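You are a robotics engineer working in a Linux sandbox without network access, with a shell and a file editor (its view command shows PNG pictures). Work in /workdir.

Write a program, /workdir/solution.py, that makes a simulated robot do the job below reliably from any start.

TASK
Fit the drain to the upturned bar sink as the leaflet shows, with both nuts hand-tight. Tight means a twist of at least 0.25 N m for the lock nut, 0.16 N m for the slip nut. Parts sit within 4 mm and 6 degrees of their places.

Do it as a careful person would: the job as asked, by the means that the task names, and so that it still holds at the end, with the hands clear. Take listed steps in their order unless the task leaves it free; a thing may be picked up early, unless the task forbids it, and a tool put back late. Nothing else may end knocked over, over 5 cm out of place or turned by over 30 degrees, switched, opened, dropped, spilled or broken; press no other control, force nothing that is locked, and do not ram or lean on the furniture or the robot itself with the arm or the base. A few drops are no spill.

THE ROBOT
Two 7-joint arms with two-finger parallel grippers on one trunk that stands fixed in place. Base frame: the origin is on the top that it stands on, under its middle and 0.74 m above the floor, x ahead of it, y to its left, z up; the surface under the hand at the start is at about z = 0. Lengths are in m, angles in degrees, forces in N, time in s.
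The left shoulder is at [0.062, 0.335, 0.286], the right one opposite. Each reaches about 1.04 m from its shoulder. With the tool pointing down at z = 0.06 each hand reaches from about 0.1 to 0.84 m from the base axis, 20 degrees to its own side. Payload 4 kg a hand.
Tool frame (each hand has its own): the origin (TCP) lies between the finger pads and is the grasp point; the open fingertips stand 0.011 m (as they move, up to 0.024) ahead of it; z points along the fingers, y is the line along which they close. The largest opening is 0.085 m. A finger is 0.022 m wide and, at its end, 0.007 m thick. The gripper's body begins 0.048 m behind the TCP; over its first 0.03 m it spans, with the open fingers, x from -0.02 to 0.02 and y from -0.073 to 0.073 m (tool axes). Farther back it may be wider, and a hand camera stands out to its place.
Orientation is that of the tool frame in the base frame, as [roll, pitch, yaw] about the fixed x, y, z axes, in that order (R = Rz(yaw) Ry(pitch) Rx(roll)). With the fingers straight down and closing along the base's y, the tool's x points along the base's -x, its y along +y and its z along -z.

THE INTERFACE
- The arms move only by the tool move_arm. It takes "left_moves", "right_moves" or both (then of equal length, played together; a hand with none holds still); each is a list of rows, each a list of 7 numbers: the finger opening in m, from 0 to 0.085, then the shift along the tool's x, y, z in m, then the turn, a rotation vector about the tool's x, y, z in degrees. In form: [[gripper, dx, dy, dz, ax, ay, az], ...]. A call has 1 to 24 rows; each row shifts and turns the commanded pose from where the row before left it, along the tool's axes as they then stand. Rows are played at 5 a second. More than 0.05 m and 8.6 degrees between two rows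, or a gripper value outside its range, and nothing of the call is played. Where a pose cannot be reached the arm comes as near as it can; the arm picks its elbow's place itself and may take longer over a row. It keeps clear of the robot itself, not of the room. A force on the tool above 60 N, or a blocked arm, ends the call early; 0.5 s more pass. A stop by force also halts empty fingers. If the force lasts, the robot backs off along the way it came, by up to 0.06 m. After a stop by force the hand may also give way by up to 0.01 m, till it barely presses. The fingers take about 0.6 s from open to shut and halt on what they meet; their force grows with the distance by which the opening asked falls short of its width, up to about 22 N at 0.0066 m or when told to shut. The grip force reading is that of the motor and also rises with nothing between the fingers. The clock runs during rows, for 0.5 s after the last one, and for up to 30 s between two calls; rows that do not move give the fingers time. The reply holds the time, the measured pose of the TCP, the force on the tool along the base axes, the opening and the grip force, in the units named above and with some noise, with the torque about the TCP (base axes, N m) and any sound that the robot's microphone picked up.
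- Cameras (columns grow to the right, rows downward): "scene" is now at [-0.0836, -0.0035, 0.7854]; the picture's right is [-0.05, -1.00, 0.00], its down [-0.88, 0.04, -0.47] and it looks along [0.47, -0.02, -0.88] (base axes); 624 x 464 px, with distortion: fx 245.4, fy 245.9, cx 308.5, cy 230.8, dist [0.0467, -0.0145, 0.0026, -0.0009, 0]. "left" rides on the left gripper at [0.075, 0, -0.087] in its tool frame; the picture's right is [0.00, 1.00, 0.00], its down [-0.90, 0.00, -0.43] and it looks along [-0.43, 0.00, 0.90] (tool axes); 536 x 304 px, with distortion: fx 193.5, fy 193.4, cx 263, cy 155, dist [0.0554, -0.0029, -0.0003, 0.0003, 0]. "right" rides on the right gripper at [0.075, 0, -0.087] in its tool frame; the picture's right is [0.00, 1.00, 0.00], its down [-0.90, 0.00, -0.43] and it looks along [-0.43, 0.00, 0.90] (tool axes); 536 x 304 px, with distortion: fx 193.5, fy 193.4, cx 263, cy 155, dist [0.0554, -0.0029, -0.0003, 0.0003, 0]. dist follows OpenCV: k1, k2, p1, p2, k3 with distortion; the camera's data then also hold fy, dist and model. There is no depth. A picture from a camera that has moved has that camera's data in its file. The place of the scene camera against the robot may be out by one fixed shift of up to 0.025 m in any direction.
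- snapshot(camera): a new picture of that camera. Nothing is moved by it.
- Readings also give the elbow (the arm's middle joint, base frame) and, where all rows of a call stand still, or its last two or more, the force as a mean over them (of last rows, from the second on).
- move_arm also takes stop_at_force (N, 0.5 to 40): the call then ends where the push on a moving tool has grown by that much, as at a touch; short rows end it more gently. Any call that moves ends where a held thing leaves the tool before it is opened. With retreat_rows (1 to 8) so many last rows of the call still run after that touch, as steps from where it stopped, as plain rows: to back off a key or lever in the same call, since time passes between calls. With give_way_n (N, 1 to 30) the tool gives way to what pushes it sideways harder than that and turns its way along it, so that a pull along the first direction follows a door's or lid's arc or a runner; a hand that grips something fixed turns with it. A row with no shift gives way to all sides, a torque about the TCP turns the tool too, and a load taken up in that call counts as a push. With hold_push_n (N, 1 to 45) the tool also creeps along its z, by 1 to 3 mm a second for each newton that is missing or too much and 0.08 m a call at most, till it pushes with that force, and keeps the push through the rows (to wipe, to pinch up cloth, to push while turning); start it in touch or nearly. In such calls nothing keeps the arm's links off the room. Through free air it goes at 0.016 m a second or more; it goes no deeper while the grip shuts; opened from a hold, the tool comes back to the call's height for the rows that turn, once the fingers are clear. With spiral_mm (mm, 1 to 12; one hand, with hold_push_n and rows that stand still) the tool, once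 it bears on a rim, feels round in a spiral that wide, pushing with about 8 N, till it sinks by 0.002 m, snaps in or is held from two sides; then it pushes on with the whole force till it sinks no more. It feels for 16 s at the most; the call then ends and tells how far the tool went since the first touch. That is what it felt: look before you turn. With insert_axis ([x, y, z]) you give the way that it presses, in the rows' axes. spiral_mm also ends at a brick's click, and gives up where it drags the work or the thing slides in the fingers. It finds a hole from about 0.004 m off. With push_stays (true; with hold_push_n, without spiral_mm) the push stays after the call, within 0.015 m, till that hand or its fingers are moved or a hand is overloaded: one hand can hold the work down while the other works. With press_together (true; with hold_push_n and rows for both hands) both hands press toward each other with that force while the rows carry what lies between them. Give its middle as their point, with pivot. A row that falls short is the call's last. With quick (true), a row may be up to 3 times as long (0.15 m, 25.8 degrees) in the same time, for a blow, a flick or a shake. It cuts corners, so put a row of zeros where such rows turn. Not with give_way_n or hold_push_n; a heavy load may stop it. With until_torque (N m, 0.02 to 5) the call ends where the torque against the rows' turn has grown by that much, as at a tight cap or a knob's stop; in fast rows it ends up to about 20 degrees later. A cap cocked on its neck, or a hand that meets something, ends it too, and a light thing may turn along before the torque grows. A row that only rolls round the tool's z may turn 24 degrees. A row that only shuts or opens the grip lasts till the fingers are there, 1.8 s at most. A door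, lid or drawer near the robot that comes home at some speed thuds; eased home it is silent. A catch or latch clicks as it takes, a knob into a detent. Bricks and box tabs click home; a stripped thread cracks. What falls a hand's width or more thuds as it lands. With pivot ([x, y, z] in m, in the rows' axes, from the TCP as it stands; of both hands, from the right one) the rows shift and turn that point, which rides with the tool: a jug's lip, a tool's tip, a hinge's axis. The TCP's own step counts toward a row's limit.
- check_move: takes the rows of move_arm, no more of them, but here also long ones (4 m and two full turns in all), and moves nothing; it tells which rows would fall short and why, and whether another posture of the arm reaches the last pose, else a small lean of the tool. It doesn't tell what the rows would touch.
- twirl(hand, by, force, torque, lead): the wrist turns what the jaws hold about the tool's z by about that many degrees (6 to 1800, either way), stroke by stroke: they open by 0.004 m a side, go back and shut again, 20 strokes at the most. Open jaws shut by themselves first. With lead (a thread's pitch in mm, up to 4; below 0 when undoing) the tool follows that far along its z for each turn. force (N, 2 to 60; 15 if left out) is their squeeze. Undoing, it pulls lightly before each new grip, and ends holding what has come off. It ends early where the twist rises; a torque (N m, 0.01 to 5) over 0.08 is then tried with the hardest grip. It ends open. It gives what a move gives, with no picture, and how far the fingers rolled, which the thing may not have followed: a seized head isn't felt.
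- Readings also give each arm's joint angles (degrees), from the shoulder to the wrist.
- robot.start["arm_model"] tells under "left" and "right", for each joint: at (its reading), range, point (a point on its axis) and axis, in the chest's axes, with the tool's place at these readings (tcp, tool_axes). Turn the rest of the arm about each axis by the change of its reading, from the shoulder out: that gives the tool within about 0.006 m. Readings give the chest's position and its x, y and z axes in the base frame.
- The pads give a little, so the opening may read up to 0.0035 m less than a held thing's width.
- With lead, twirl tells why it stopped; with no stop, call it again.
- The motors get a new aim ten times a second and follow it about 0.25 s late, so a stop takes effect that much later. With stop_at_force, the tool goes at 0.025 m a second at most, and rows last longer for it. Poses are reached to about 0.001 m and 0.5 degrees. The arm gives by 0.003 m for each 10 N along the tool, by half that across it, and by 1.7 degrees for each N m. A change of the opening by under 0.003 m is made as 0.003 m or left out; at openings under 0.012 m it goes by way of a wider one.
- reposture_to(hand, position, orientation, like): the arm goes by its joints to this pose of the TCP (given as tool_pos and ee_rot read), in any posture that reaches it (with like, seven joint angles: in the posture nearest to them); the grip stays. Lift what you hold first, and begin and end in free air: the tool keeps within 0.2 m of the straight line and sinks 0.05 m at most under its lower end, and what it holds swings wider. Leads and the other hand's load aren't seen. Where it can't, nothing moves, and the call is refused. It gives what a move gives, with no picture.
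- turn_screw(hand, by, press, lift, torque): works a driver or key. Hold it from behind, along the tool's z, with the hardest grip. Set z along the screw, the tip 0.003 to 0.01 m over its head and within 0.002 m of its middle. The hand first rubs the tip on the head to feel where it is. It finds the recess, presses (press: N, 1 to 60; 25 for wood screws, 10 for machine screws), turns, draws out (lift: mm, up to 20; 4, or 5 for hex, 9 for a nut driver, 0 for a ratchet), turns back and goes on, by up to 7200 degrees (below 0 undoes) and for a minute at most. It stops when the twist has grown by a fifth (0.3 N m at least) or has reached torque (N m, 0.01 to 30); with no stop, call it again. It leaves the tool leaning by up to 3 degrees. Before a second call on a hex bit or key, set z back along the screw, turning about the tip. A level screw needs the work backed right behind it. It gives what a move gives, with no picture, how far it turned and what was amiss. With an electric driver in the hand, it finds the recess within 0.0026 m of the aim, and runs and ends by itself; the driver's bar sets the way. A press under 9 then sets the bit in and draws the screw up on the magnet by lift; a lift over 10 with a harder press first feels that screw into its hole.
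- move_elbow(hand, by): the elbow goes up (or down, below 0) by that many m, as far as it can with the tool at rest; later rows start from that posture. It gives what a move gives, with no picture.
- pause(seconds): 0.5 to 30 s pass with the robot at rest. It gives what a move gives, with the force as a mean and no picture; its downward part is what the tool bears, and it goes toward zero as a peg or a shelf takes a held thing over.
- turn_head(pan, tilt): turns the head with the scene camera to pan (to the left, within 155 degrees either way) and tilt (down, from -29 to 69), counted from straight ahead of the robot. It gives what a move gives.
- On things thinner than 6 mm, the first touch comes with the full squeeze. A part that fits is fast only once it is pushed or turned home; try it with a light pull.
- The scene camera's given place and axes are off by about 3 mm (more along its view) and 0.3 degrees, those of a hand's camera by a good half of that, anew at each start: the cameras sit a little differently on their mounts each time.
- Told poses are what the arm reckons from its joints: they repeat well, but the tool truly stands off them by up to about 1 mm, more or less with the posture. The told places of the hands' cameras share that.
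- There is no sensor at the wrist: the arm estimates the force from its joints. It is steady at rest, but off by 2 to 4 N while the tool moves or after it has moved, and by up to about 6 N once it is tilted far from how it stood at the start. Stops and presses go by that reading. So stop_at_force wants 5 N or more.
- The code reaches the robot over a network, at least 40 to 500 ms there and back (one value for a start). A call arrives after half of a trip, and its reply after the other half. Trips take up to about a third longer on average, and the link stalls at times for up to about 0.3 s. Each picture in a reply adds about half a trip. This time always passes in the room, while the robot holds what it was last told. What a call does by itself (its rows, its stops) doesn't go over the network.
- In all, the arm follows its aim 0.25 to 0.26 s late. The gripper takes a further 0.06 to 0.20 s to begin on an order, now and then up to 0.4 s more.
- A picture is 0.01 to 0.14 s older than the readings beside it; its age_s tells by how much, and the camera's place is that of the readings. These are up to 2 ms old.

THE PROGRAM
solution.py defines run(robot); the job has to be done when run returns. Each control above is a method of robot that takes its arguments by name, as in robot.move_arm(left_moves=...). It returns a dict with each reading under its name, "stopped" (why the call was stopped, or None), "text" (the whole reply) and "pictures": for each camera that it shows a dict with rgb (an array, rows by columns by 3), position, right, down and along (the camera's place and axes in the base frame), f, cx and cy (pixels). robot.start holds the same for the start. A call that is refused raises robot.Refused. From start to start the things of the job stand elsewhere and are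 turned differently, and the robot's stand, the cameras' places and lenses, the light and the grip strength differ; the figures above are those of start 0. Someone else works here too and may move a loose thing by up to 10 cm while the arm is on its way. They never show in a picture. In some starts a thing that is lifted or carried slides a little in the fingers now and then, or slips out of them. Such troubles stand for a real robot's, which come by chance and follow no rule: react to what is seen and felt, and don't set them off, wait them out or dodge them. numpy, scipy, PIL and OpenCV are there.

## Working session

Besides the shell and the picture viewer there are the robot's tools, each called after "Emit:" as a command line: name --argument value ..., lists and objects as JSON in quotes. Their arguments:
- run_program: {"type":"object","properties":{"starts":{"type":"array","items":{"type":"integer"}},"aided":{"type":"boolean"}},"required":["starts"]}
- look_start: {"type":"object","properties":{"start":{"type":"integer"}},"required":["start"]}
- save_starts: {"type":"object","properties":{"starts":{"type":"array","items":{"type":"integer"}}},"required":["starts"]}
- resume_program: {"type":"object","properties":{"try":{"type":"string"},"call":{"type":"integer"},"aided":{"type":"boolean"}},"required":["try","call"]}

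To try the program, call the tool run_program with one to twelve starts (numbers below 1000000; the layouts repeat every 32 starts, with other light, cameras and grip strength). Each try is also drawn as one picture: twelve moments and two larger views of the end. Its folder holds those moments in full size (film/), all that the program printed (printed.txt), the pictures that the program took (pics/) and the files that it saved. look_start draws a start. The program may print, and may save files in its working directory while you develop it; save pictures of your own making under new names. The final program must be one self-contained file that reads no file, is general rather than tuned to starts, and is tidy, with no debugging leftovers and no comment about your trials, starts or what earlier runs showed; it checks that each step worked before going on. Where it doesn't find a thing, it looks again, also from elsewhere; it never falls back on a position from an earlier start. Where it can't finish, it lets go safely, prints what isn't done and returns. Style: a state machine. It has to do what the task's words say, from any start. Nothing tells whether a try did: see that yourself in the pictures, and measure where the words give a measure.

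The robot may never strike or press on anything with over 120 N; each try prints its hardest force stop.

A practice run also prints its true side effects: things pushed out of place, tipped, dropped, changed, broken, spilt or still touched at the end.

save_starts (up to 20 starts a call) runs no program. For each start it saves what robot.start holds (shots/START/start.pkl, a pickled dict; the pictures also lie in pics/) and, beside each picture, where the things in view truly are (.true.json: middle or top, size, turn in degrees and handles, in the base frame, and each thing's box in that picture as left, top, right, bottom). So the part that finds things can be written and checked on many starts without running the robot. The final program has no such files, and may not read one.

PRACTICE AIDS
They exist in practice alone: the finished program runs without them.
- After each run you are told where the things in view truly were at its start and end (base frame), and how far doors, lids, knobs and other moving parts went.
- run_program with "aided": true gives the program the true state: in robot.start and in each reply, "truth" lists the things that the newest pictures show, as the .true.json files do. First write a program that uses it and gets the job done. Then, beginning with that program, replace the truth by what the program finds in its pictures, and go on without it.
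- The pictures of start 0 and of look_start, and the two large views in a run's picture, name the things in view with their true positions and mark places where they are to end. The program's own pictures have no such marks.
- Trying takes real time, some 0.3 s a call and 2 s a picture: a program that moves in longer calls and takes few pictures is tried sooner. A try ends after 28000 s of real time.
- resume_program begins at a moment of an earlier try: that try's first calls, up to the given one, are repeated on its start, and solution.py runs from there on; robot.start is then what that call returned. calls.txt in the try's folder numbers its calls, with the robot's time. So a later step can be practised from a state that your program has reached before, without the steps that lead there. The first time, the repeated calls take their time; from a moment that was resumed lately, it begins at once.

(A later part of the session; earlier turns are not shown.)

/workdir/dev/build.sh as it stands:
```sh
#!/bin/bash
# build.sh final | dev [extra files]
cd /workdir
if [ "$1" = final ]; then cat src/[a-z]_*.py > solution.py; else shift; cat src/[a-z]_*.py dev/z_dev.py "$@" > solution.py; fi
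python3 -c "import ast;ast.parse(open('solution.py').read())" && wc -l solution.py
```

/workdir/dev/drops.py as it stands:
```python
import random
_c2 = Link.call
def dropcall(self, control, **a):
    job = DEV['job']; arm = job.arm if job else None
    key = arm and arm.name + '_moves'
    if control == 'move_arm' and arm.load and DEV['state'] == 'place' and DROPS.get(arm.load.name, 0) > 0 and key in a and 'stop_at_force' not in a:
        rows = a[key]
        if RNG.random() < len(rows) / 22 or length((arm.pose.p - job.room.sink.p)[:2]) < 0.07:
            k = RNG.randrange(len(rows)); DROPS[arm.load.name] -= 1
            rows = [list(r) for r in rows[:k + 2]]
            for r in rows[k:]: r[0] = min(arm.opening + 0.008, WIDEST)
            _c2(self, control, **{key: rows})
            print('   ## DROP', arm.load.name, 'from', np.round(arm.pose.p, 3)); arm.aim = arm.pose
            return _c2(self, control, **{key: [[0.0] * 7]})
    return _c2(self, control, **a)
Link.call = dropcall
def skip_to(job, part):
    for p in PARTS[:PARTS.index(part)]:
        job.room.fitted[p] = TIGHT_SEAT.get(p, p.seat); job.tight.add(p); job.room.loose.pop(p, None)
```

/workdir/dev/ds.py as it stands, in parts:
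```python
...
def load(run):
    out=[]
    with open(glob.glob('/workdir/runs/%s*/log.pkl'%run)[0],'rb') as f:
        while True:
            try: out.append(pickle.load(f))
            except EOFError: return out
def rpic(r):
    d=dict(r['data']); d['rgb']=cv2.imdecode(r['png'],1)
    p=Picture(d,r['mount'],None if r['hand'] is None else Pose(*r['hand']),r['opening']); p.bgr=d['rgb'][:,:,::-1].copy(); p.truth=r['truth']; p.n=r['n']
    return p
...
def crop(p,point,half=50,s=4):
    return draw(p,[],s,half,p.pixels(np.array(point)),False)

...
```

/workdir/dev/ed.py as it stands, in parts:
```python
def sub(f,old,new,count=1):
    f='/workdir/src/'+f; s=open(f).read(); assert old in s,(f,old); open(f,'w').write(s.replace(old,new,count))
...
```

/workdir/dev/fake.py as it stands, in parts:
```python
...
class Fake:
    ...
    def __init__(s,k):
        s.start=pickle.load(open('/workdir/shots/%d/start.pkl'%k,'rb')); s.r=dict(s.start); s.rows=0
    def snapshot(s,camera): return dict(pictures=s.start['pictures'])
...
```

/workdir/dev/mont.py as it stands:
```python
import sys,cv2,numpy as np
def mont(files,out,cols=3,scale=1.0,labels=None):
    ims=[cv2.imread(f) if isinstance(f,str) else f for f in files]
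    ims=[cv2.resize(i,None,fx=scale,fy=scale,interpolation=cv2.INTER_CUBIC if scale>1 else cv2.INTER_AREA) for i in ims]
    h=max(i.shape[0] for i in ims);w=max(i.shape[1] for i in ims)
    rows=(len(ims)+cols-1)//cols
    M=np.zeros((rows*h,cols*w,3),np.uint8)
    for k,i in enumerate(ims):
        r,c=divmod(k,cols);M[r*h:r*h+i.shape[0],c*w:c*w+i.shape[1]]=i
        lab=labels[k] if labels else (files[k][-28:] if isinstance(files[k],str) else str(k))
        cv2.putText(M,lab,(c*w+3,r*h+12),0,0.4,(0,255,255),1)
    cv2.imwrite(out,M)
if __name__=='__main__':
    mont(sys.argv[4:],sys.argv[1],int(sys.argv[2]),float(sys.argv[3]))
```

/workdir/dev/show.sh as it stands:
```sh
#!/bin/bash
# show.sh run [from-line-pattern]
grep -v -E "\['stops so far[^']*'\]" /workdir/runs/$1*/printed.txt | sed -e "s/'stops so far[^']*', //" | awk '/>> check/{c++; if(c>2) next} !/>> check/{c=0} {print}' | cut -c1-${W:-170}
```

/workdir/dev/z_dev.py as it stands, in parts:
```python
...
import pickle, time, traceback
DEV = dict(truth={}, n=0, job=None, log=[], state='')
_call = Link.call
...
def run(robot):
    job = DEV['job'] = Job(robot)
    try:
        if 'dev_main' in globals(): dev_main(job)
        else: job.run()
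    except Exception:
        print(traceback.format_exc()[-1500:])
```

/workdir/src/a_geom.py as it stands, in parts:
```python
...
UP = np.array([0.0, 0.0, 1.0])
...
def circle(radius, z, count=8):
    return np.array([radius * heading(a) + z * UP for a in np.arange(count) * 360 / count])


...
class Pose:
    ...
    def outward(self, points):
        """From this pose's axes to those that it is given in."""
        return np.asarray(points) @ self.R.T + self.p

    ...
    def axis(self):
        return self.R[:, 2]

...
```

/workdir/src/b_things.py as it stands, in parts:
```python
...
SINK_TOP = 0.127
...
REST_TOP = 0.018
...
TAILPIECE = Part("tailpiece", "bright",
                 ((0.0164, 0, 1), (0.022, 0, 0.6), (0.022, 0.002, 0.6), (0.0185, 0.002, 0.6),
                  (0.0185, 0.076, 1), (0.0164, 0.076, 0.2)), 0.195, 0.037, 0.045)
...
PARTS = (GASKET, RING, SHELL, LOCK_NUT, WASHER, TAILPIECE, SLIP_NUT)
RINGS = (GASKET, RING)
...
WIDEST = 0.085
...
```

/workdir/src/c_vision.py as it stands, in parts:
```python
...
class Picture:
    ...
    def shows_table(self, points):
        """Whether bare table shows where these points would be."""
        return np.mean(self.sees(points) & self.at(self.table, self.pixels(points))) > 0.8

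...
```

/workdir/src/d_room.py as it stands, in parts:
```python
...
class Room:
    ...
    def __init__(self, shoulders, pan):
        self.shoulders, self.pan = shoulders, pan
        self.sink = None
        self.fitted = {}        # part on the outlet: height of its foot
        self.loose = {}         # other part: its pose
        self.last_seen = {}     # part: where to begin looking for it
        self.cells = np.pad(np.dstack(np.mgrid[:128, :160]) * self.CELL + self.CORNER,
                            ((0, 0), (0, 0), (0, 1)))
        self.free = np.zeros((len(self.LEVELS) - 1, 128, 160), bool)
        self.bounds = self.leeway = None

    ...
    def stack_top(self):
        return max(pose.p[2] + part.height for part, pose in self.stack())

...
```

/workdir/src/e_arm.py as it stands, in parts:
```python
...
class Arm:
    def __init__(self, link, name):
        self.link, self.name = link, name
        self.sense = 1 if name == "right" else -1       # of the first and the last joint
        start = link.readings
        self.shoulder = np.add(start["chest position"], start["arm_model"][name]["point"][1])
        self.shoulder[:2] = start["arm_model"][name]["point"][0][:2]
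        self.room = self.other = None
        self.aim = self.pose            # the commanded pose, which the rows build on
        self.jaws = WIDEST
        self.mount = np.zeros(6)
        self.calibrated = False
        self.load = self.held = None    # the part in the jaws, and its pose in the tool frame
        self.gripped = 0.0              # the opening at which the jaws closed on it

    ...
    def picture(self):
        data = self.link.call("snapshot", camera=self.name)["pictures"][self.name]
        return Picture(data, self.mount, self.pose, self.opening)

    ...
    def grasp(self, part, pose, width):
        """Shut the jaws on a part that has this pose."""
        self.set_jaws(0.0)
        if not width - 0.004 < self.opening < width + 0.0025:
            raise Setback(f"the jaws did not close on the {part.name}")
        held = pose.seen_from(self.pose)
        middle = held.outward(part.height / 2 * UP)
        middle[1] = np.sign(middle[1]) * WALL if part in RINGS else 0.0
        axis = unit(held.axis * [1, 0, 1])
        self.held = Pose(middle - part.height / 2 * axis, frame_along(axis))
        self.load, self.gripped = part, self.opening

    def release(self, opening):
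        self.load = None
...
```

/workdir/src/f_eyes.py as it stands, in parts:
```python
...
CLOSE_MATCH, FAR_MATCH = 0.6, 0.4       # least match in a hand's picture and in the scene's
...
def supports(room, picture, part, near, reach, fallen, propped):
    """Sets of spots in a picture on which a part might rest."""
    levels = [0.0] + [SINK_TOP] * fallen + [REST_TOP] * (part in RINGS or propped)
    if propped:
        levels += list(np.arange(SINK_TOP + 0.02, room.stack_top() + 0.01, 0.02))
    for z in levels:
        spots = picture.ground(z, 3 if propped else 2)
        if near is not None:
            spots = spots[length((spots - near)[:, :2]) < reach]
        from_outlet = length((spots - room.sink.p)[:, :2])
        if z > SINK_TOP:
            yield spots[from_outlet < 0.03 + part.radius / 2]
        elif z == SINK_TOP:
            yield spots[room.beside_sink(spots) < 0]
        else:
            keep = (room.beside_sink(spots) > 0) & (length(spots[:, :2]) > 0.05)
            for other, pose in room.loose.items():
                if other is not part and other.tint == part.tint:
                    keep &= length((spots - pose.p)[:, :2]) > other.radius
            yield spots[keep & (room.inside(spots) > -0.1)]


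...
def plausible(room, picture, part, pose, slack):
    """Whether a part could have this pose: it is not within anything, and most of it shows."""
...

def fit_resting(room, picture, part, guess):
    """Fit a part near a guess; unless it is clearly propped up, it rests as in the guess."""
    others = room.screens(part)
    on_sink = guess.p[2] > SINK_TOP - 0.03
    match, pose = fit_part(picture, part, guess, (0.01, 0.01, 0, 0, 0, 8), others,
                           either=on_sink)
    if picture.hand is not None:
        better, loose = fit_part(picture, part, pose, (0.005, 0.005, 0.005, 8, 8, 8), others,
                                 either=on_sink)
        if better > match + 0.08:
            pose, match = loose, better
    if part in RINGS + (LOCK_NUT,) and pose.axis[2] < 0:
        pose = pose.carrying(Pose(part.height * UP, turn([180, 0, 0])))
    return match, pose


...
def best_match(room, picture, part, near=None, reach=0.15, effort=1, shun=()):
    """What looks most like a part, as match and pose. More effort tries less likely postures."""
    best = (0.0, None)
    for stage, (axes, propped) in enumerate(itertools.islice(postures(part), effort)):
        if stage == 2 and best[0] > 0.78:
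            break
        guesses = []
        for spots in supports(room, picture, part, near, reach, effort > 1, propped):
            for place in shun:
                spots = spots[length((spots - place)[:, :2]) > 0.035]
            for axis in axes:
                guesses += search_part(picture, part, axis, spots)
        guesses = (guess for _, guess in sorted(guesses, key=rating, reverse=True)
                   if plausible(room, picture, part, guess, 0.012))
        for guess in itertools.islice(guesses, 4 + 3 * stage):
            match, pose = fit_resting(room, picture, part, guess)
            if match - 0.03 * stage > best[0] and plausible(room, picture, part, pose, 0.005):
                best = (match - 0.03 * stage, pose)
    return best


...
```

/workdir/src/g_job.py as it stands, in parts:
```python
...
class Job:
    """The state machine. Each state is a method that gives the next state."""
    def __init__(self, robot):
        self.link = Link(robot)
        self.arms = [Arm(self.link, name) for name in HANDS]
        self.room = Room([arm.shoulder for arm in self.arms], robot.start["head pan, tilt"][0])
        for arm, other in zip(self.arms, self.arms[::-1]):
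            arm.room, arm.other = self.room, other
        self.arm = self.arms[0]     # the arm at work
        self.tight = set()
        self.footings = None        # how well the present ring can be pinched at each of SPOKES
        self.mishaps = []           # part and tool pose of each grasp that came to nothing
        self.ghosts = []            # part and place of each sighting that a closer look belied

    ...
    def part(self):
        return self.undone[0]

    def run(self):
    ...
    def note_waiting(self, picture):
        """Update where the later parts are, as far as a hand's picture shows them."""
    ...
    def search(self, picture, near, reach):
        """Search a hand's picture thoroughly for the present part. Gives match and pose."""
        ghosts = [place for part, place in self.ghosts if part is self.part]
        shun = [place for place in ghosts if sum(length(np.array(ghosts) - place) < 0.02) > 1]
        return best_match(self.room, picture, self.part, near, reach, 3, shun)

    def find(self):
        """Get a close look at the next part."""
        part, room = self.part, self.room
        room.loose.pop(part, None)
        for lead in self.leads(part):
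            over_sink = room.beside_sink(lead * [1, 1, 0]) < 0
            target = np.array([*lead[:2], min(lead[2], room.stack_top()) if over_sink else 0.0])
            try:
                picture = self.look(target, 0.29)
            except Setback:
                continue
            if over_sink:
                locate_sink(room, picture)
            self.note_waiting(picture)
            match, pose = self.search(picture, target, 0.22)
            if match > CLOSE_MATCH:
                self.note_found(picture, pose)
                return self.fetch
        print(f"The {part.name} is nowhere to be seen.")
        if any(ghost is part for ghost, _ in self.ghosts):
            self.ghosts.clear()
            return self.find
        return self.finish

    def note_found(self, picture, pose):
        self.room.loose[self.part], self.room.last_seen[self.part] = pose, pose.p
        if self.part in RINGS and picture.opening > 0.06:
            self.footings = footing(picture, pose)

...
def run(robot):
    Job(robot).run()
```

```bash
cd /workdir; W=165 dev/show.sh 035_start19 | awk '/== pick \[lock nut/{f=1} f' | grep -v -E "stroke|twirl|locate_sink" | head -135
```

```text
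== pick [lock nut] call 179 t=281
    182 left travel [ 0.116 -0.189  0.103] yaw -0 lean 9 q [99, 40, 17, 91, -3, 48, -84]
    183 again 0.86 at [129.6, -190.3, 7.6] tilt 9 err [1.9, -2.2, 7.0] (true tilt 0)
    185 left feel_toward False left [0.1, 0.1, 0.2] F [-1.4, 0.7, 0.5]
    187 again 0.82 at [128.8, -189.5, 3.5] tilt 4 err [1.5, -1.4, 3.0] (true tilt 0)
Setback: the jaws did not close on the lock nut.
== recover [lock nut] call 188 t=305
== find [lock nut] call 191 t=307
    194 left travel [ 0.179 -0.19   0.175] yaw 0 lean 0 q [84, 36, 12, 81, -7, 64, -72]
    195 best_match lock nut e3 0.80 at [130.7, -216.5, 0.0] tilt 0 err [1.7, -1.5, -0.5] (true tilt 0)
== fetch [lock nut] call 195 t=310
== pick [lock nut] call 195 t=310
    198 left travel [ 0.124 -0.205  0.097] yaw -60 lean 8 q [84, 39, -2, 93, 8, 41, -31]
    199 again 0.89 at [129.1, -217.2, 0.0] tilt 0 err [0.1, -2.2, -0.5] (true tilt 0)
    201 left feel_toward False left [-0.1, 0.4, -0.1] F [-1.5, 0.1, 1.4]
    203 again 0.83 at [129.0, -217.1, -0.0] tilt 0 err [-0.0, -2.1, -0.5] (true tilt 0)
    204 left grasp opening 0.0575 force 20.8 held [-0.9, 0.0, 23.1] slant 8
== place [lock nut] call 206 t=336
    210 left travel [ 0.359 -0.029  0.241] yaw -60 lean 8 q [46, 19, -4, 96, 0, 56, 10]
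    211 fit_held kept at [360.1, -31.8, 217.8] tilt 0 err [1.1, -0.8, 0.3] (true tilt 1)
     >> 213 move_arm ['stopped in row 8 (left hand): the force on the tool changed by as much as was asked; the commanded pose now li']
    213 left feel_toward True left [-0.5, 0.7, -6.8] F [0.4, 1.2, -0.1] foot 0.1858
== check [lock nut] call 215 t=350
    218 left travel [ 0.371 -0.073  0.288] yaw -75 lean -12 q [53, 38, -3, 58, 6, 96, 19]
    219 fit_seated lock nut [0.0, 0.0, 0.0] tilt 0 true [0.359, -0.031, 0.187] [0.183, 0.192] tilt 0 yaw -140.0
== tighten_lock_nut [lock nut] call 219 t=353
    222 left travel [ 0.36  -0.033  0.245] yaw -45 lean 0 q [52, 25, 2, 86, 0, 69, -5]
    225 left feel_toward False left [0.4, -0.0, 0.4] F [-0.8, -0.1, 0.8]
    231 left feel_toward False left [0.9, -0.1, -0.5] F [-1.4, 0.7, -0.2]
    236 left feel_toward False left [-0.4, -0.4, -0.6] F [-0.9, 0.6, 1.0]
    241 left feel_toward False left [0.4, -0.6, -0.5] F [-0.5, 0.4, -0.1]
    247 left feel_toward False left [-0.1, 0.0, -0.3] F [-0.4, 0.9, 0.3]
== find [tailpiece washer] call 250 t=501
    255 right travel [ 0.06 -0.66  0.38] yaw -90 lean 0 q [-73, 2, 18, 91, 0, 87, 1]
    259 left travel [ 0.198 -0.429  0.179] yaw -90 lean 25 q [73, 54, -13, 50, 7, 52, 9]
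    260 best_match tailpiece washer e3 0.98 at [196.9, -456.8, 0.0] tilt 0 err [-0.1, -1.8, -0.2] (true tilt 0)
== fetch [tailpiece washer] call 260 t=514
== pick [tailpiece washer] call 260 t=514
    264 left travel [0.301 0.395 0.38 ] yaw 15 lean 0 q [5, -10, 16, 102, 3, 88, -4]
    268 right travel [ 0.213 -0.484  0.099] yaw -60 lean -24 q [-52, 27, -2, 125, -4, 52, -6]
    269 again 0.97 at [195.7, -456.0, -0.0] tilt 0 err [-1.3, -1.0, -0.3] (true tilt 0)
    271 right feel_toward False left [0.1, -0.3, -0.5] F [0.1, -0.7, -2.0]
    273 again 0.93 at [195.4, -455.8, -0.0] tilt 0 err [-1.6, -0.8, -0.3] (true tilt 0)
    274 right grasp opening 0.0344 force 20.4 held [11.8, 0.0, 29.4] slant -24
== place [tailpiece washer] call 276 t=543
    281 right travel [ 0.36  -0.033  0.25 ] yaw -60 lean -24 q [24, 19, -5, 100, -25, 64, -77]
    282 fit_held kept at [359.6, -32.2, 217.6] tilt 0 err [0.6, -0.2, -0.7] (true tilt 0)
    284 right feel_toward False left [0.0, -0.4, -3.2] F [0.8, 0.6, 4.2] foot 0.1902
== check [tailpiece washer] call 286 t=560
    289 right travel [ 0.389 -0.084  0.287] yaw -60 lean -22 q [18, 17, -2, 95, -22, 74, -73]
    290 fit_seated tailpiece washer [0.0, 0.0, 0.0] tilt 0 true [0.359, -0.031, 0.196] [0.191, 0.202] tilt 0 yaw -96.0
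== find [tailpiece] call 290 t=562
    293 right travel [ 0.565 -0.395  0.181] yaw -60 lean 10 q [6, 30, 12, 92, 3, 53, -57]
    294 best_match slip nut e1 0.88 at [544.2, -360.3, -0.0] tilt 0 err [304.2, -20.3, -0.5] (true tilt 0)
    294 best_match tailpiece e3 0.58 at [568.8, -386.0, 7.7] tilt 9 err [7.0, -6.7, 7.2] (true tilt 0)
    298 right travel [ 0.225 -0.616  0.38 ] yaw -60 lean 0 q [-44, 2, 17, 91, 0, 87, 1]
    299 best_match tailpiece e1 0.44 at [-51.0, -700.1, 0.0] tilt 0 err [-607.0, -323.1, 0.0] (true tilt 0)
    305 right travel [-0.008 -0.675  0.175] yaw 30 lean 0 q [-91, 16, 12, 116, -4, 49, 136]
    306 best_match tailpiece e3 0.32 at [-90.8, -668.5, 22.0] tilt 90 err [-646.8, -253.5, -16.0] (true tilt 0)
    310 right travel [ 0.145 -0.649  0.38 ] yaw -75 lean 0 q [-74, 2, 1, 91, 0, 87, 1]
    312 best_match tailpiece e2 0.61 at [106.6, -372.6, 22.0] tilt 90 err [-484.7, -9.7, -16.0] (true tilt 0)
    314 best_match tailpiece e2 0.50 at [343.8, -102.6, 203.0] tilt 180 err [-212.2, 274.4, 127.0] (true tilt 0)
    320 right travel [ 0.379 -0.138  0.377] yaw -45 lean 0 q [28, 8, -4, 85, 0, 87, -76]
    321 best_match tailpiece e3 0.65 at [364.8, -99.8, 186.9] tilt 65 err [-189.6, 311.6, 165.0] (true tilt 0)
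== fetch [tailpiece] call 321 t=655
== pick [tailpiece] call 321 t=655
    325 left travel [0.237 0.507 0.38 ] yaw 45 lean 0 q [-41, -9, 3, 101, 0, 88, 0]
    329 right travel [ 0.368 -0.022  0.281] yaw 87 lean -30 q [52, 38, -8, 66, 19, 104, 29]
    330 again 0.17 at [363.6, -100.0, 186.9] tilt 65 err [-190.6, 311.4, 165.0] (true tilt 0)
    330 best_match tailpiece e3 0.50 at [372.6, 17.5, 213.6] tilt 20 err [-183.3, 381.8, 211.4] (true tilt 0)
== find [tailpiece] call 330 t=676
    333 right travel [ 0.365 -0.05   0.362] yaw 90 lean 0 q [34, 14, -12, 80, 3, 86, 44]
    334 best_match tailpiece e3 0.69 at [412.4, -107.9, 149.0] tilt 90 err [-181.6, 268.0, 111.0] (true tilt 0)
== fetch [tailpiece] call 334 t=686
== pick [tailpiece] call 334 t=686
Setback: neither hand can get to where it is needed.
== recover [tailpiece] call 334 t=686
== check [tailpiece] call 336 t=696
    339 right travel [0.358 0.009 0.3  ] yaw 90 lean -12 q [46, 28, -12, 73, 12, 90, 32]
    340 fit_seated tailpiece None true [0.556, -0.377, 0.038] [0.0, 0.076] tilt 0 yaw 98.0
    340 best_match tailpiece e3 0.61 at [408.2, 57.1, 149.0] tilt 90 err [-185.8, 434.1, 111.0] (true tilt 0)
The tailpiece is not in its place.
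    340 fit_seated tailpiece washer [0.0, 0.0, 0.0] tilt 0 true [0.359, -0.031, 0.196] [0.191, 0.202] tilt 0 yaw -96.0
== fetch [tailpiece] call 340 t=698
== pick [tailpiece] call 340 t=698
    343 right travel [0.413 0.057 0.227] yaw 0 lean -30 q [39, 52, 5, 48, -21, 105, -36]
    344 again 0.36 at [407.8, 56.8, 149.0] tilt 90 err [-186.2, 432.6, 111.0] (true tilt 0)
    344 best_match tailpiece e3 0.47 at [416.8, -15.7, 161.1] tilt 40 err [-163.6, 361.1, 152.3] (true tilt 0)
== find [tailpiece] call 344 t=710
    347 right travel [0.456 0.044 0.324] yaw -15 lean 0 q [50, 34, 14, 58, -8, 90, -53]
    348 best_match tailpiece e3 0.64 at [414.9, 50.6, 146.9] tilt 65 err [-175.6, 426.9, 125.0] (true tilt 0)
== fetch [tailpiece] call 348 t=722
== pick [tailpiece] call 348 t=722
    351 right travel [0.351 0.049 0.247] yaw 1 lean 20 q [74, 20, 15, 98, 15, 54, -68]
    352 again 0.34 at [415.9, 53.8, 146.9] tilt 65 err [-174.5, 428.7, 125.0] (true tilt 0)
    352 best_match tailpiece e3 0.59 at [329.2, -27.4, 229.0] tilt 90 err [-188.8, 349.8, 191.0] (true tilt 0)
== find [tailpiece] call 352 t=734
    355 right travel [0.386 0.051 0.326] yaw 0 lean 25 q [74, 17, 16, 88, 18, 64, -66]
    356 best_match tailpiece e3 0.78 at [343.5, -107.2, 149.0] tilt 90 err [-174.5, 270.0, 111.0] (true tilt 0)
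== fetch [tailpiece] call 356 t=745
== pick [tailpiece] call 356 t=745
Setback: neither hand can get to where it is needed.
== recover [tailpiece] call 356 t=745
== check [tailpiece] call 358 t=755
    361 right travel [ 0.402 -0.032  0.3  ] yaw 0 lean -12 q [45, 27, 14, 74, -12, 90, -30]
    362 fit_seated tailpiece None true [0.556, -0.377, 0.038] [0.0, 0.076] tilt 0 yaw 98.0
    362 best_match tailpiece e3 0.55 at [419.7, -108.6, 149.0] tilt 90 err [-174.3, 266.8, 111.0] (true tilt 0)
The tailpiece is not in its place.
    362 fit_seated tailpiece washer [0.0, 0.0, 0.0] tilt 0 true [0.359, -0.031, 0.196] [0.191, 0.202] tilt 0 yaw -96.0
== find [tailpiece] call 362 t=759
    365 right travel [ 0.394 -0.107  0.324] yaw 0 lean 0 q [46, 13, 16, 89, -4, 78, -30]
    366 best_match tailpiece e3 0.59 at [379.5, -92.4, 206.9] tilt 65 err [-177.0, 319.0, 185.0] (true tilt 0)
    372 right travel [ 0.225 -0.616  0.38 ] yaw -60 lean 0 q [-51, 2, 9, 91, 0, 87, 0]
    373 best_match tailpiece e1 0.67 at [562.4, -371.5, 0.0] tilt 0 err [6.4, 5.5, 0.0] (true tilt 0)
    376 right travel [ 0.572 -0.388  0.181] yaw -60 lean 10 q [-3, 31, -2, 90, 12, 54, -66]
    377 best_match slip nut e1 0.91 at [542.0, -361.8, -0.0] tilt 0 err [302.0, -21.8, -0.5] (true tilt 0)
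    377 best_match tailpiece e3 0.59 at [564.3, -390.4, 7.3] tilt 9 err [4.8, -8.8, 6.8] (true tilt 0)
    380 right travel [ 0.225 -0.616  0.38 ] yaw -60 lean 0 q [-50, 2, 11, 91, 0, 87, 1]
    382 best_match tailpiece e2 0.49 at [35.5, -401.9, 22.0] tilt 90 err [-487.4, -6.2, -16.0] (true tilt 0)
    384 best_match tailpiece e2 0.48 at [281.0, 8.0, 149.0] tilt 90 err [-284.2, 421.9, 111.0] (true tilt 0)
    389 right travel [ 0.324 -0.017  0.324] yaw -30 lean 0 q [47, 14, -3, 87, 1, 79, -80]
    390 best_match tailpiece e3 0.55 at [365.3, -83.2, 209.0] tilt 90 err [-190.5, 331.8, 171.0] (true tilt 0)
    395 right travel [ 0.225 -0.616  0.38 ] yaw -60 lean 0 q [-43, 2, 18, 91, 0, 87, 1]
    397 best_match tailpiece e2 0.53 at [311.8, 77.9, 149.0] tilt 90 err [-244.5, 416.9, 111.0] (true tilt 0)
    401 right travel [0.355 0.053 0.324] yaw -30 lean 0 q [41, 26, -19, 72, 8, 84, -89]
    402 best_match tailpiece e3 0.62 at [409.2, -109.4, 144.4] tilt 87 err [-184.8, 268.2, 108.5] (true tilt 0)
== fetch [tailpiece] call 402 t=885
== pick [tailpiece] call 402 t=885
Setback: neither hand can get to where it is needed.
== recover [tailpiece] call 402 t=885
== check [tailpiece] call 404 t=896
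    407 right travel [ 0.396 -0.053  0.3  ] yaw -30 lean -12 q [19, 23, -19, 82, -4, 81, -66]
    408 fit_seated tailpiece None true [0.556, -0.377, 0.038] [0.0, 0.076] tilt 0 yaw 98.0
    408 best_match tailpiece e3 0.61 at [419.1, -116.2, 146.9] tilt 65 err [-171.4, 260.8, 125.0] (true tilt 0)
The tailpiece is not in its place.
```

```bash
cd /workdir; export OMP_NUM_THREADS=1 OPENBLAS_NUM_THREADS=1; cat > dev/t.py <<'E'
from ds import *
L=load('035_start19'); ims=[]; lab=[]
for r in L:
    if r['n'] in (179,183,187,199): ims.append(crop(rpic(r),r['truth']['lock nut']['centre'],45,4)); lab.append(str(r['n']))
    if r['n'] in (294,377): ims.append(crop(rpic(r),r['truth']['tailpiece']['centre'],45,4)); lab.append(str(r['n']))
    if r['n'] in (334,356): ims.append(crop(rpic(r),[.36,-.06,.14],90,2)); lab.append(str(r['n']))
mont(ims,'m.png',4,1,lab)
E
cd dev; python3 t.py; cd ..;  W=165 dev/show.sh 035_start19 | grep -B8 "== pick \[lock nut\] call 179"
```

```text
    171 left travel [ 0.36  -0.074  0.237] yaw -90 lean -12 q [54, 37, -7, 68, 10, 85, 29]
    172 locate_sink True [360.3, -31.5] yaw 90.1 err [0.3, -1.5]
    172 fit_seated lock shell [0.0, 0.0, 0.0] tilt 0 true [0.36, -0.03, 0.153] [0.132, 0.174] tilt 0 yaw -125.0
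== find [lock nut] call 172 t=273
    175 right travel [ 0.35 -0.62  0.38] yaw -45 lean 0 q [-40, 13, 7, 78, -1, 89, 2]
    178 left travel [ 0.138 -0.207  0.181] yaw -60 lean 10 q [82, 32, -2, 88, 7, 51, -28]
    179 best_match lock nut e3 0.71 at [130.3, -193.0, 7.6] tilt 9 err [2.6, -4.8, 7.0] (true tilt 0)
== fetch [lock nut] call 179 t=281
== pick [lock nut] call 179 t=281
```

View /workdir/dev/m.png

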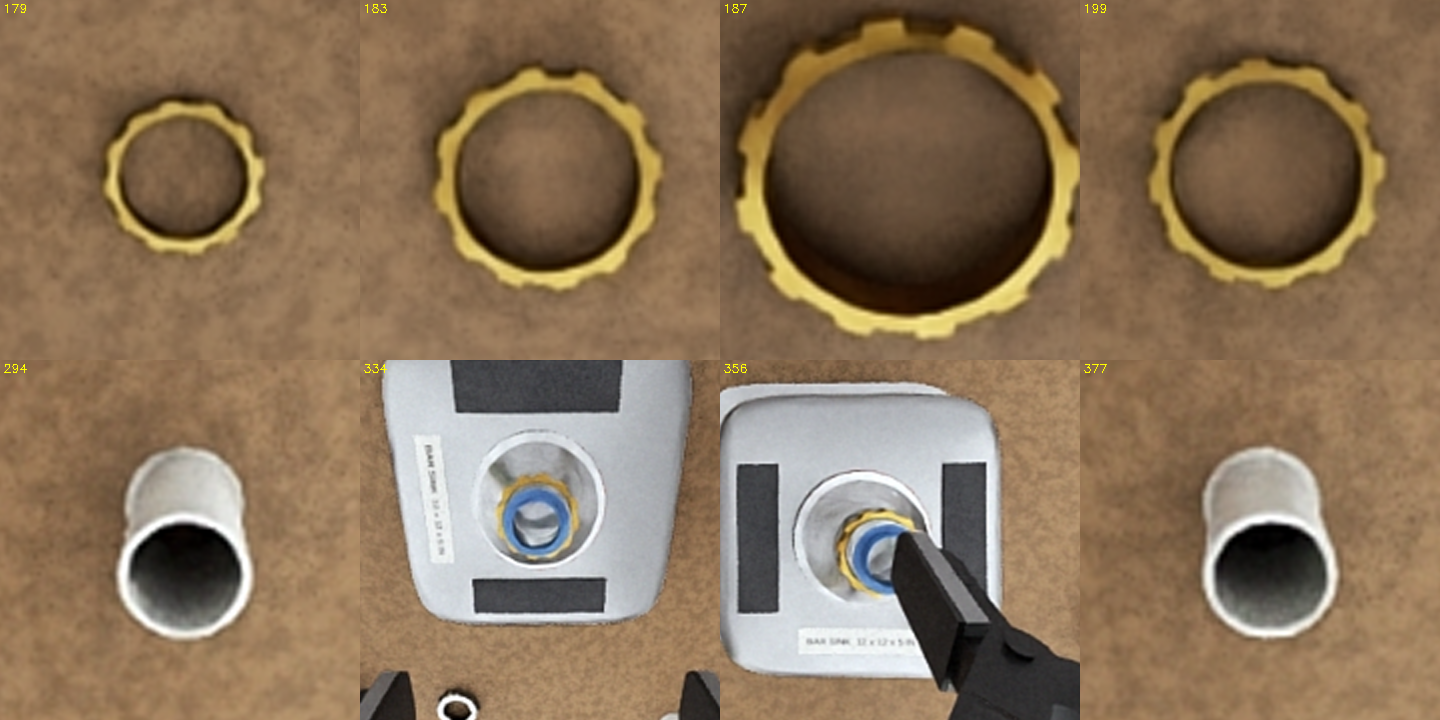

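```bash
cd /workdir/dev; python3 - <<'E'
from ed import *
sub('f_eyes.py','''            for other, pose in room.loose.items():
                if other is not part and other.tint == part.tint:
''','''            for other, pose in room.loose.items():
                if other in PARTS[:PARTS.index(part)] and other.tint == part.tint:
''')
sub('f_eyes.py','''    levels = [0.0] + [SINK_TOP] * fallen + [REST_TOP] * (part in RINGS or propped)
    if propped:
        levels += list(np.arange(SINK_TOP + 0.02, room.stack_top() + 0.01, 0.02))
''','''    levels = [0.0] + [REST_TOP] * (part in RINGS or propped)
    if fallen and part in room.lifted:
        levels += list(np.arange(SINK_TOP, room.stack_top() + 0.01, 0.02 if propped else 1))
''')
sub('f_eyes.py','''def fit_resting(''','''def must_lie_flat(picture, part, pose):
    """Whether a part is nearly level, with bare table all round and so nothing to prop it up."""
    around = pose.outward(part.height / 2 * UP) * [1, 1, 0] + circle(part.radius + 0.02, 0, 24)
    return part not in RINGS and abs(pose.axis[2]) > 0.85 and picture.shows_table(around)


def fit_resting(''')
sub('f_eyes.py','''    if picture.hand is not None:
        better, loose''','''    if picture.hand is not None and not must_lie_flat(picture, part, pose):
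        better, loose''')
sub('f_eyes.py','''                   if plausible(room, picture, part, guess, 0.012))''','''                   if plausible(room, picture, part, guess, 0.012)
                   and not (propped and must_lie_flat(picture, part, guess)))''')
sub('d_room.py','''        self.cells = np.pad''','''        self.lifted = set()     # parts that may have fallen onto the sink
        self.cells = np.pad''')
sub('e_arm.py','''        self.load, self.gripped = part, self.opening
''','''        self.load, self.gripped = part, self.opening
        self.room.lifted.add(part)
''')
sub('g_job.py','''            self.note_waiting(picture)
            match, pose = self.search(picture, target, 0.22)
            if match > CLOSE_MATCH:
                self.note_found(picture, pose)
                return self.fetch
''','''            match, pose = self.search(picture, target, 0.22)
            if match > CLOSE_MATCH:
                self.note_found(picture, pose)
                self.note_waiting(picture)
                return self.fetch
''')
s=open('z_dev.py').read()
s=s.replace("DEV = dict(","_print = print\ndef print(*a, **k):\n    with open('dev.txt', 'a') as f: _print(*a, file=f, **k)\nDEV = dict(")
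s=s.replace("        print(traceback.format_exc()[-1500:])","        print(traceback.format_exc()[-1500:]); _print(traceback.format_exc()[-600:])\n    _print(*[l[:90] for l in open('dev.txt').read().split('\\n') if l.startswith(('Setback', 'The ', 'Not done', 'RES'))][-14:], sep='\\n')")
open('z_dev.py','w').write(s)
s=open('show.sh').read().replace('printed.txt','dev.txt'); open('show.sh','w').write(s)
E
for d in /workdir/runs/03[2-5]*; do cp $d/printed.txt $d/dev.txt; done
grep -n -E "== (find|tighten)" /workdir/runs/035_start12/dev.txt /workdir/runs/035_start14/dev.txt | cut -d/ -f4- | cut -c1-100; sed -n 1,12p drops.py >/dev/null
```

```text
035_start12/dev.txt:6:== find [rubber gasket] call 8 t=14
035_start12/dev.txt:48:== find [friction ring] call 83 t=153
035_start12/dev.txt:70:== find [lock shell] call 118 t=209
035_start12/dev.txt:90:== find [lock nut] call 156 t=276
035_start12/dev.txt:110:== tighten_lock_nut [lock nut] call 186 t=328
035_start12/dev.txt:127:== find [tailpiece washer] call 216 t=477
035_start12/dev.txt:148:== find [tailpiece] call 251 t=533
035_start12/dev.txt:168:== find [slip nut] call 283 t=582
035_start12/dev.txt:182:== find [slip nut] call 303 t=609
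035_start12/dev.txt:201:== tighten_slip_nut [slip nut] call 332 t=648
035_start14/dev.txt:7:== find [rubber gasket] call 14 t=30
035_start14/dev.txt:43:== find [friction ring] call 86 t=171
035_start14/dev.txt:64:== find [lock shell] call 119 t=232
035_start14/dev.txt:84:== find [lock nut] call 158 t=308
035_start14/dev.txt:109:== tighten_lock_nut [lock nut] call 200 t=400
035_start14/dev.txt:126:== find [tailpiece washer] call 232 t=564
035_start14/dev.txt:146:== find [tailpiece] call 263 t=616
035_start14/dev.txt:166:== find [slip nut] call 293 t=664
035_start14/dev.txt:185:== tighten_slip_nut [slip nut] call 324 t=717
```

```bash
cd /workdir/dev; cat > resume.py <<'E'
_J = Job.__init__
def _jinit(self, robot):
    if 'arm_model' not in robot.start:
        s = pickle.load(open('/workdir/shots/0/start.pkl', 'rb'))
        r = robot.pause(seconds=0.5)
        for k, v in r.items(): robot.start[k] = v
        for k in ('arm_model', 'head pan, tilt', 'chest position'): robot.start.setdefault(k, s[k])
    _J(self, robot)
    for arm in self.arms: arm.jaws = min(arm.opening, WIDEST)
Job.__init__ = _jinit
E
python3 - <<'E'
s=open('drops.py').read()
s=s.replace("job.room.loose.pop(p, None)","job.room.loose.pop(p, None); job.room.lifted.add(p)")
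open('drops.py','w').write(s)
import pickle
for k in (0,7,12): 
    s=pickle.load(open('/workdir/shots/%d/start.pkl'%k,'rb')); print(s['chest position'], s['arm_model']['left']['point'][:2], s['head pan, tilt'])
E
cat > x5.py <<'E'
DROPS = {'tailpiece': 4, 'slip nut': 4}
MOST_STEPS = 120
def dev_main(job):
    RNG.seed(int(1e4 * job.link.readings['left_tool_pos'][0]) + 1)
    skip_to(job, TAILPIECE)
    Job.tighten_slip_nut = lambda s: s.finish
    job.run()
E
cd ..; dev/build.sh dev dev/drops.py dev/resume.py dev/x5.py
```

```text
[-0.0001, 0.0001, 0.2859] [[0.06, 0.33, -0.1283], [0.0625, 0.3348, 0.0]] [-2.7, 61.7]
[-0.0, 0.0001, 0.2858] [[0.06, 0.33, -0.1283], [0.0634, 0.3342, 0.0]] [-8.3, 68.1]
[0.0002, 0.0001, 0.2859] [[0.06, 0.33, -0.1283], [0.0639, 0.3337, 0.0]] [-6.2, 63.9]
1978 solution.py
```

Emit:
resume_program --try "035_start12" --call 251 --aided true

```text
start 12: the program ran to its end; ended at 533 s after 0 calls; force stops 0; side effects: none; picture: runs/036_start12/film.png
truly, at the start (base frame, m): rubber gasket middle [0.197, 0.367, 0.02], turned -71.0 degrees; friction ring middle [0.242, 0.239, 0.019], turned -71.0 degrees; lock shell middle [0.321, -0.311, 0.021], turned 180.0 degrees; tailpiece washer middle [0.277, -0.428, 0.006], turned -65.0 degrees; flanged tailpiece middle [0.409, -0.435, 0.038], turned -175.0 degrees; lock nut middle [0.195, -0.313, 0.005], turned -111.0 degrees; slip nut middle [0.267, -0.544, 0.008], turned 149.0 degrees; bar sink middle [0.36, -0.03, 0.097], turned -90.0 degrees; sink clip carton middle [0.68, -0.51, 0.04], turned -97.0 degrees
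truly, at the end (base frame, m): rubber gasket middle [0.359, -0.029, 0.129], turned -77.0 degrees; friction ring middle [0.36, -0.029, 0.131], turned -77.0 degrees; lock shell middle [0.36, -0.03, 0.153], turned 174.0 degrees; tailpiece washer middle [0.361, -0.03, 0.196], turned -65.0 degrees; flanged tailpiece middle [0.409, -0.435, 0.038], turned -175.0 degrees; lock nut middle [0.36, -0.03, 0.178], turned -128.0 degrees; slip nut middle [0.267, -0.544, 0.008], turned 149.0 degrees; bar sink middle [0.36, -0.03, 0.097], turned -90.0 degrees; seal rest middle [0.22, 0.303, 0.009], turned -71.0 degrees; drain leaflet middle [0.606, 0.364, 0.133], turned -74.0 degrees
Traceback (most recent call last):
  File "solution.py", line 1938, in run
    if 'dev_main' in globals(): dev_main(job)
                                ~~~~~~~~^^^^^
  File "solution.py", line 1975, in dev_main
    RNG.seed(int(1e4 * job.link.readings['left_tool_pos'][0]) + 1)
    ^^^
NameError: name 'RNG' is not defined. Did you mean: 'RING'?
```

```bash
cd /workdir; sed -i 's/^import random/import random\nRNG = random.Random()/' dev/drops.py; dev/build.sh dev dev/drops.py dev/resume.py dev/x5.py
```

```text
1979 solution.py
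```

Emit:
resume_program --try "035_start12" --call 251 --aided true

```text
start 12: the program ran to its end; ended at 1776 s after 546 calls; force stops 0; side effects: none; picture: runs/037_start12/film.png
truly, at the start (base frame, m): rubber gasket middle [0.197, 0.367, 0.02], turned -71.0 degrees; friction ring middle [0.242, 0.239, 0.019], turned -71.0 degrees; lock shell middle [0.321, -0.311, 0.021], turned 180.0 degrees; tailpiece washer middle [0.277, -0.428, 0.006], turned -65.0 degrees; flanged tailpiece middle [0.409, -0.435, 0.038], turned -175.0 degrees; lock nut middle [0.195, -0.313, 0.005], turned -111.0 degrees; slip nut middle [0.267, -0.544, 0.008], turned 149.0 degrees; bar sink middle [0.36, -0.03, 0.097], turned -90.0 degrees; sink clip carton middle [0.68, -0.51, 0.04], turned -97.0 degrees
truly, at the end (base frame, m): rubber gasket middle [0.359, -0.029, 0.129], turned -77.0 degrees; lock shell middle [0.36, -0.03, 0.153], turned 174.0 degrees; tailpiece washer middle [0.36, -0.03, 0.196], turned -65.0 degrees; flanged tailpiece middle [0.081, -0.083, 0.021], turned -78.0 degrees; lock nut middle [0.36, -0.03, 0.178], turned -128.0 degrees; slip nut middle [0.267, -0.544, 0.008], turned 149.0 degrees; seal rest middle [0.22, 0.303, 0.009], turned -71.0 degrees; drain leaflet middle [0.606, 0.364, 0.133], turned -74.0 degrees
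The tailpiece is not in its place.
Setback: neither hand can get to where it is needed.
The tailpiece is not in its place.
Setback: neither hand can get to where it is needed.
The tailpiece is not in its place.
The tailpiece is not in its place.
Setback: the tailpiece slipped out of the jaws.
Setback: the tailpiece slipped out of the jaws.
The tailpiece is not in its place.
Setback: neither hand can get to where it is needed.
The tailpiece is not in its place.
Setback: the tailpiece slipped out of the jaws.
Not done: the tailpiece is not fitted.
Not done: the slip nut is not fitted.
```

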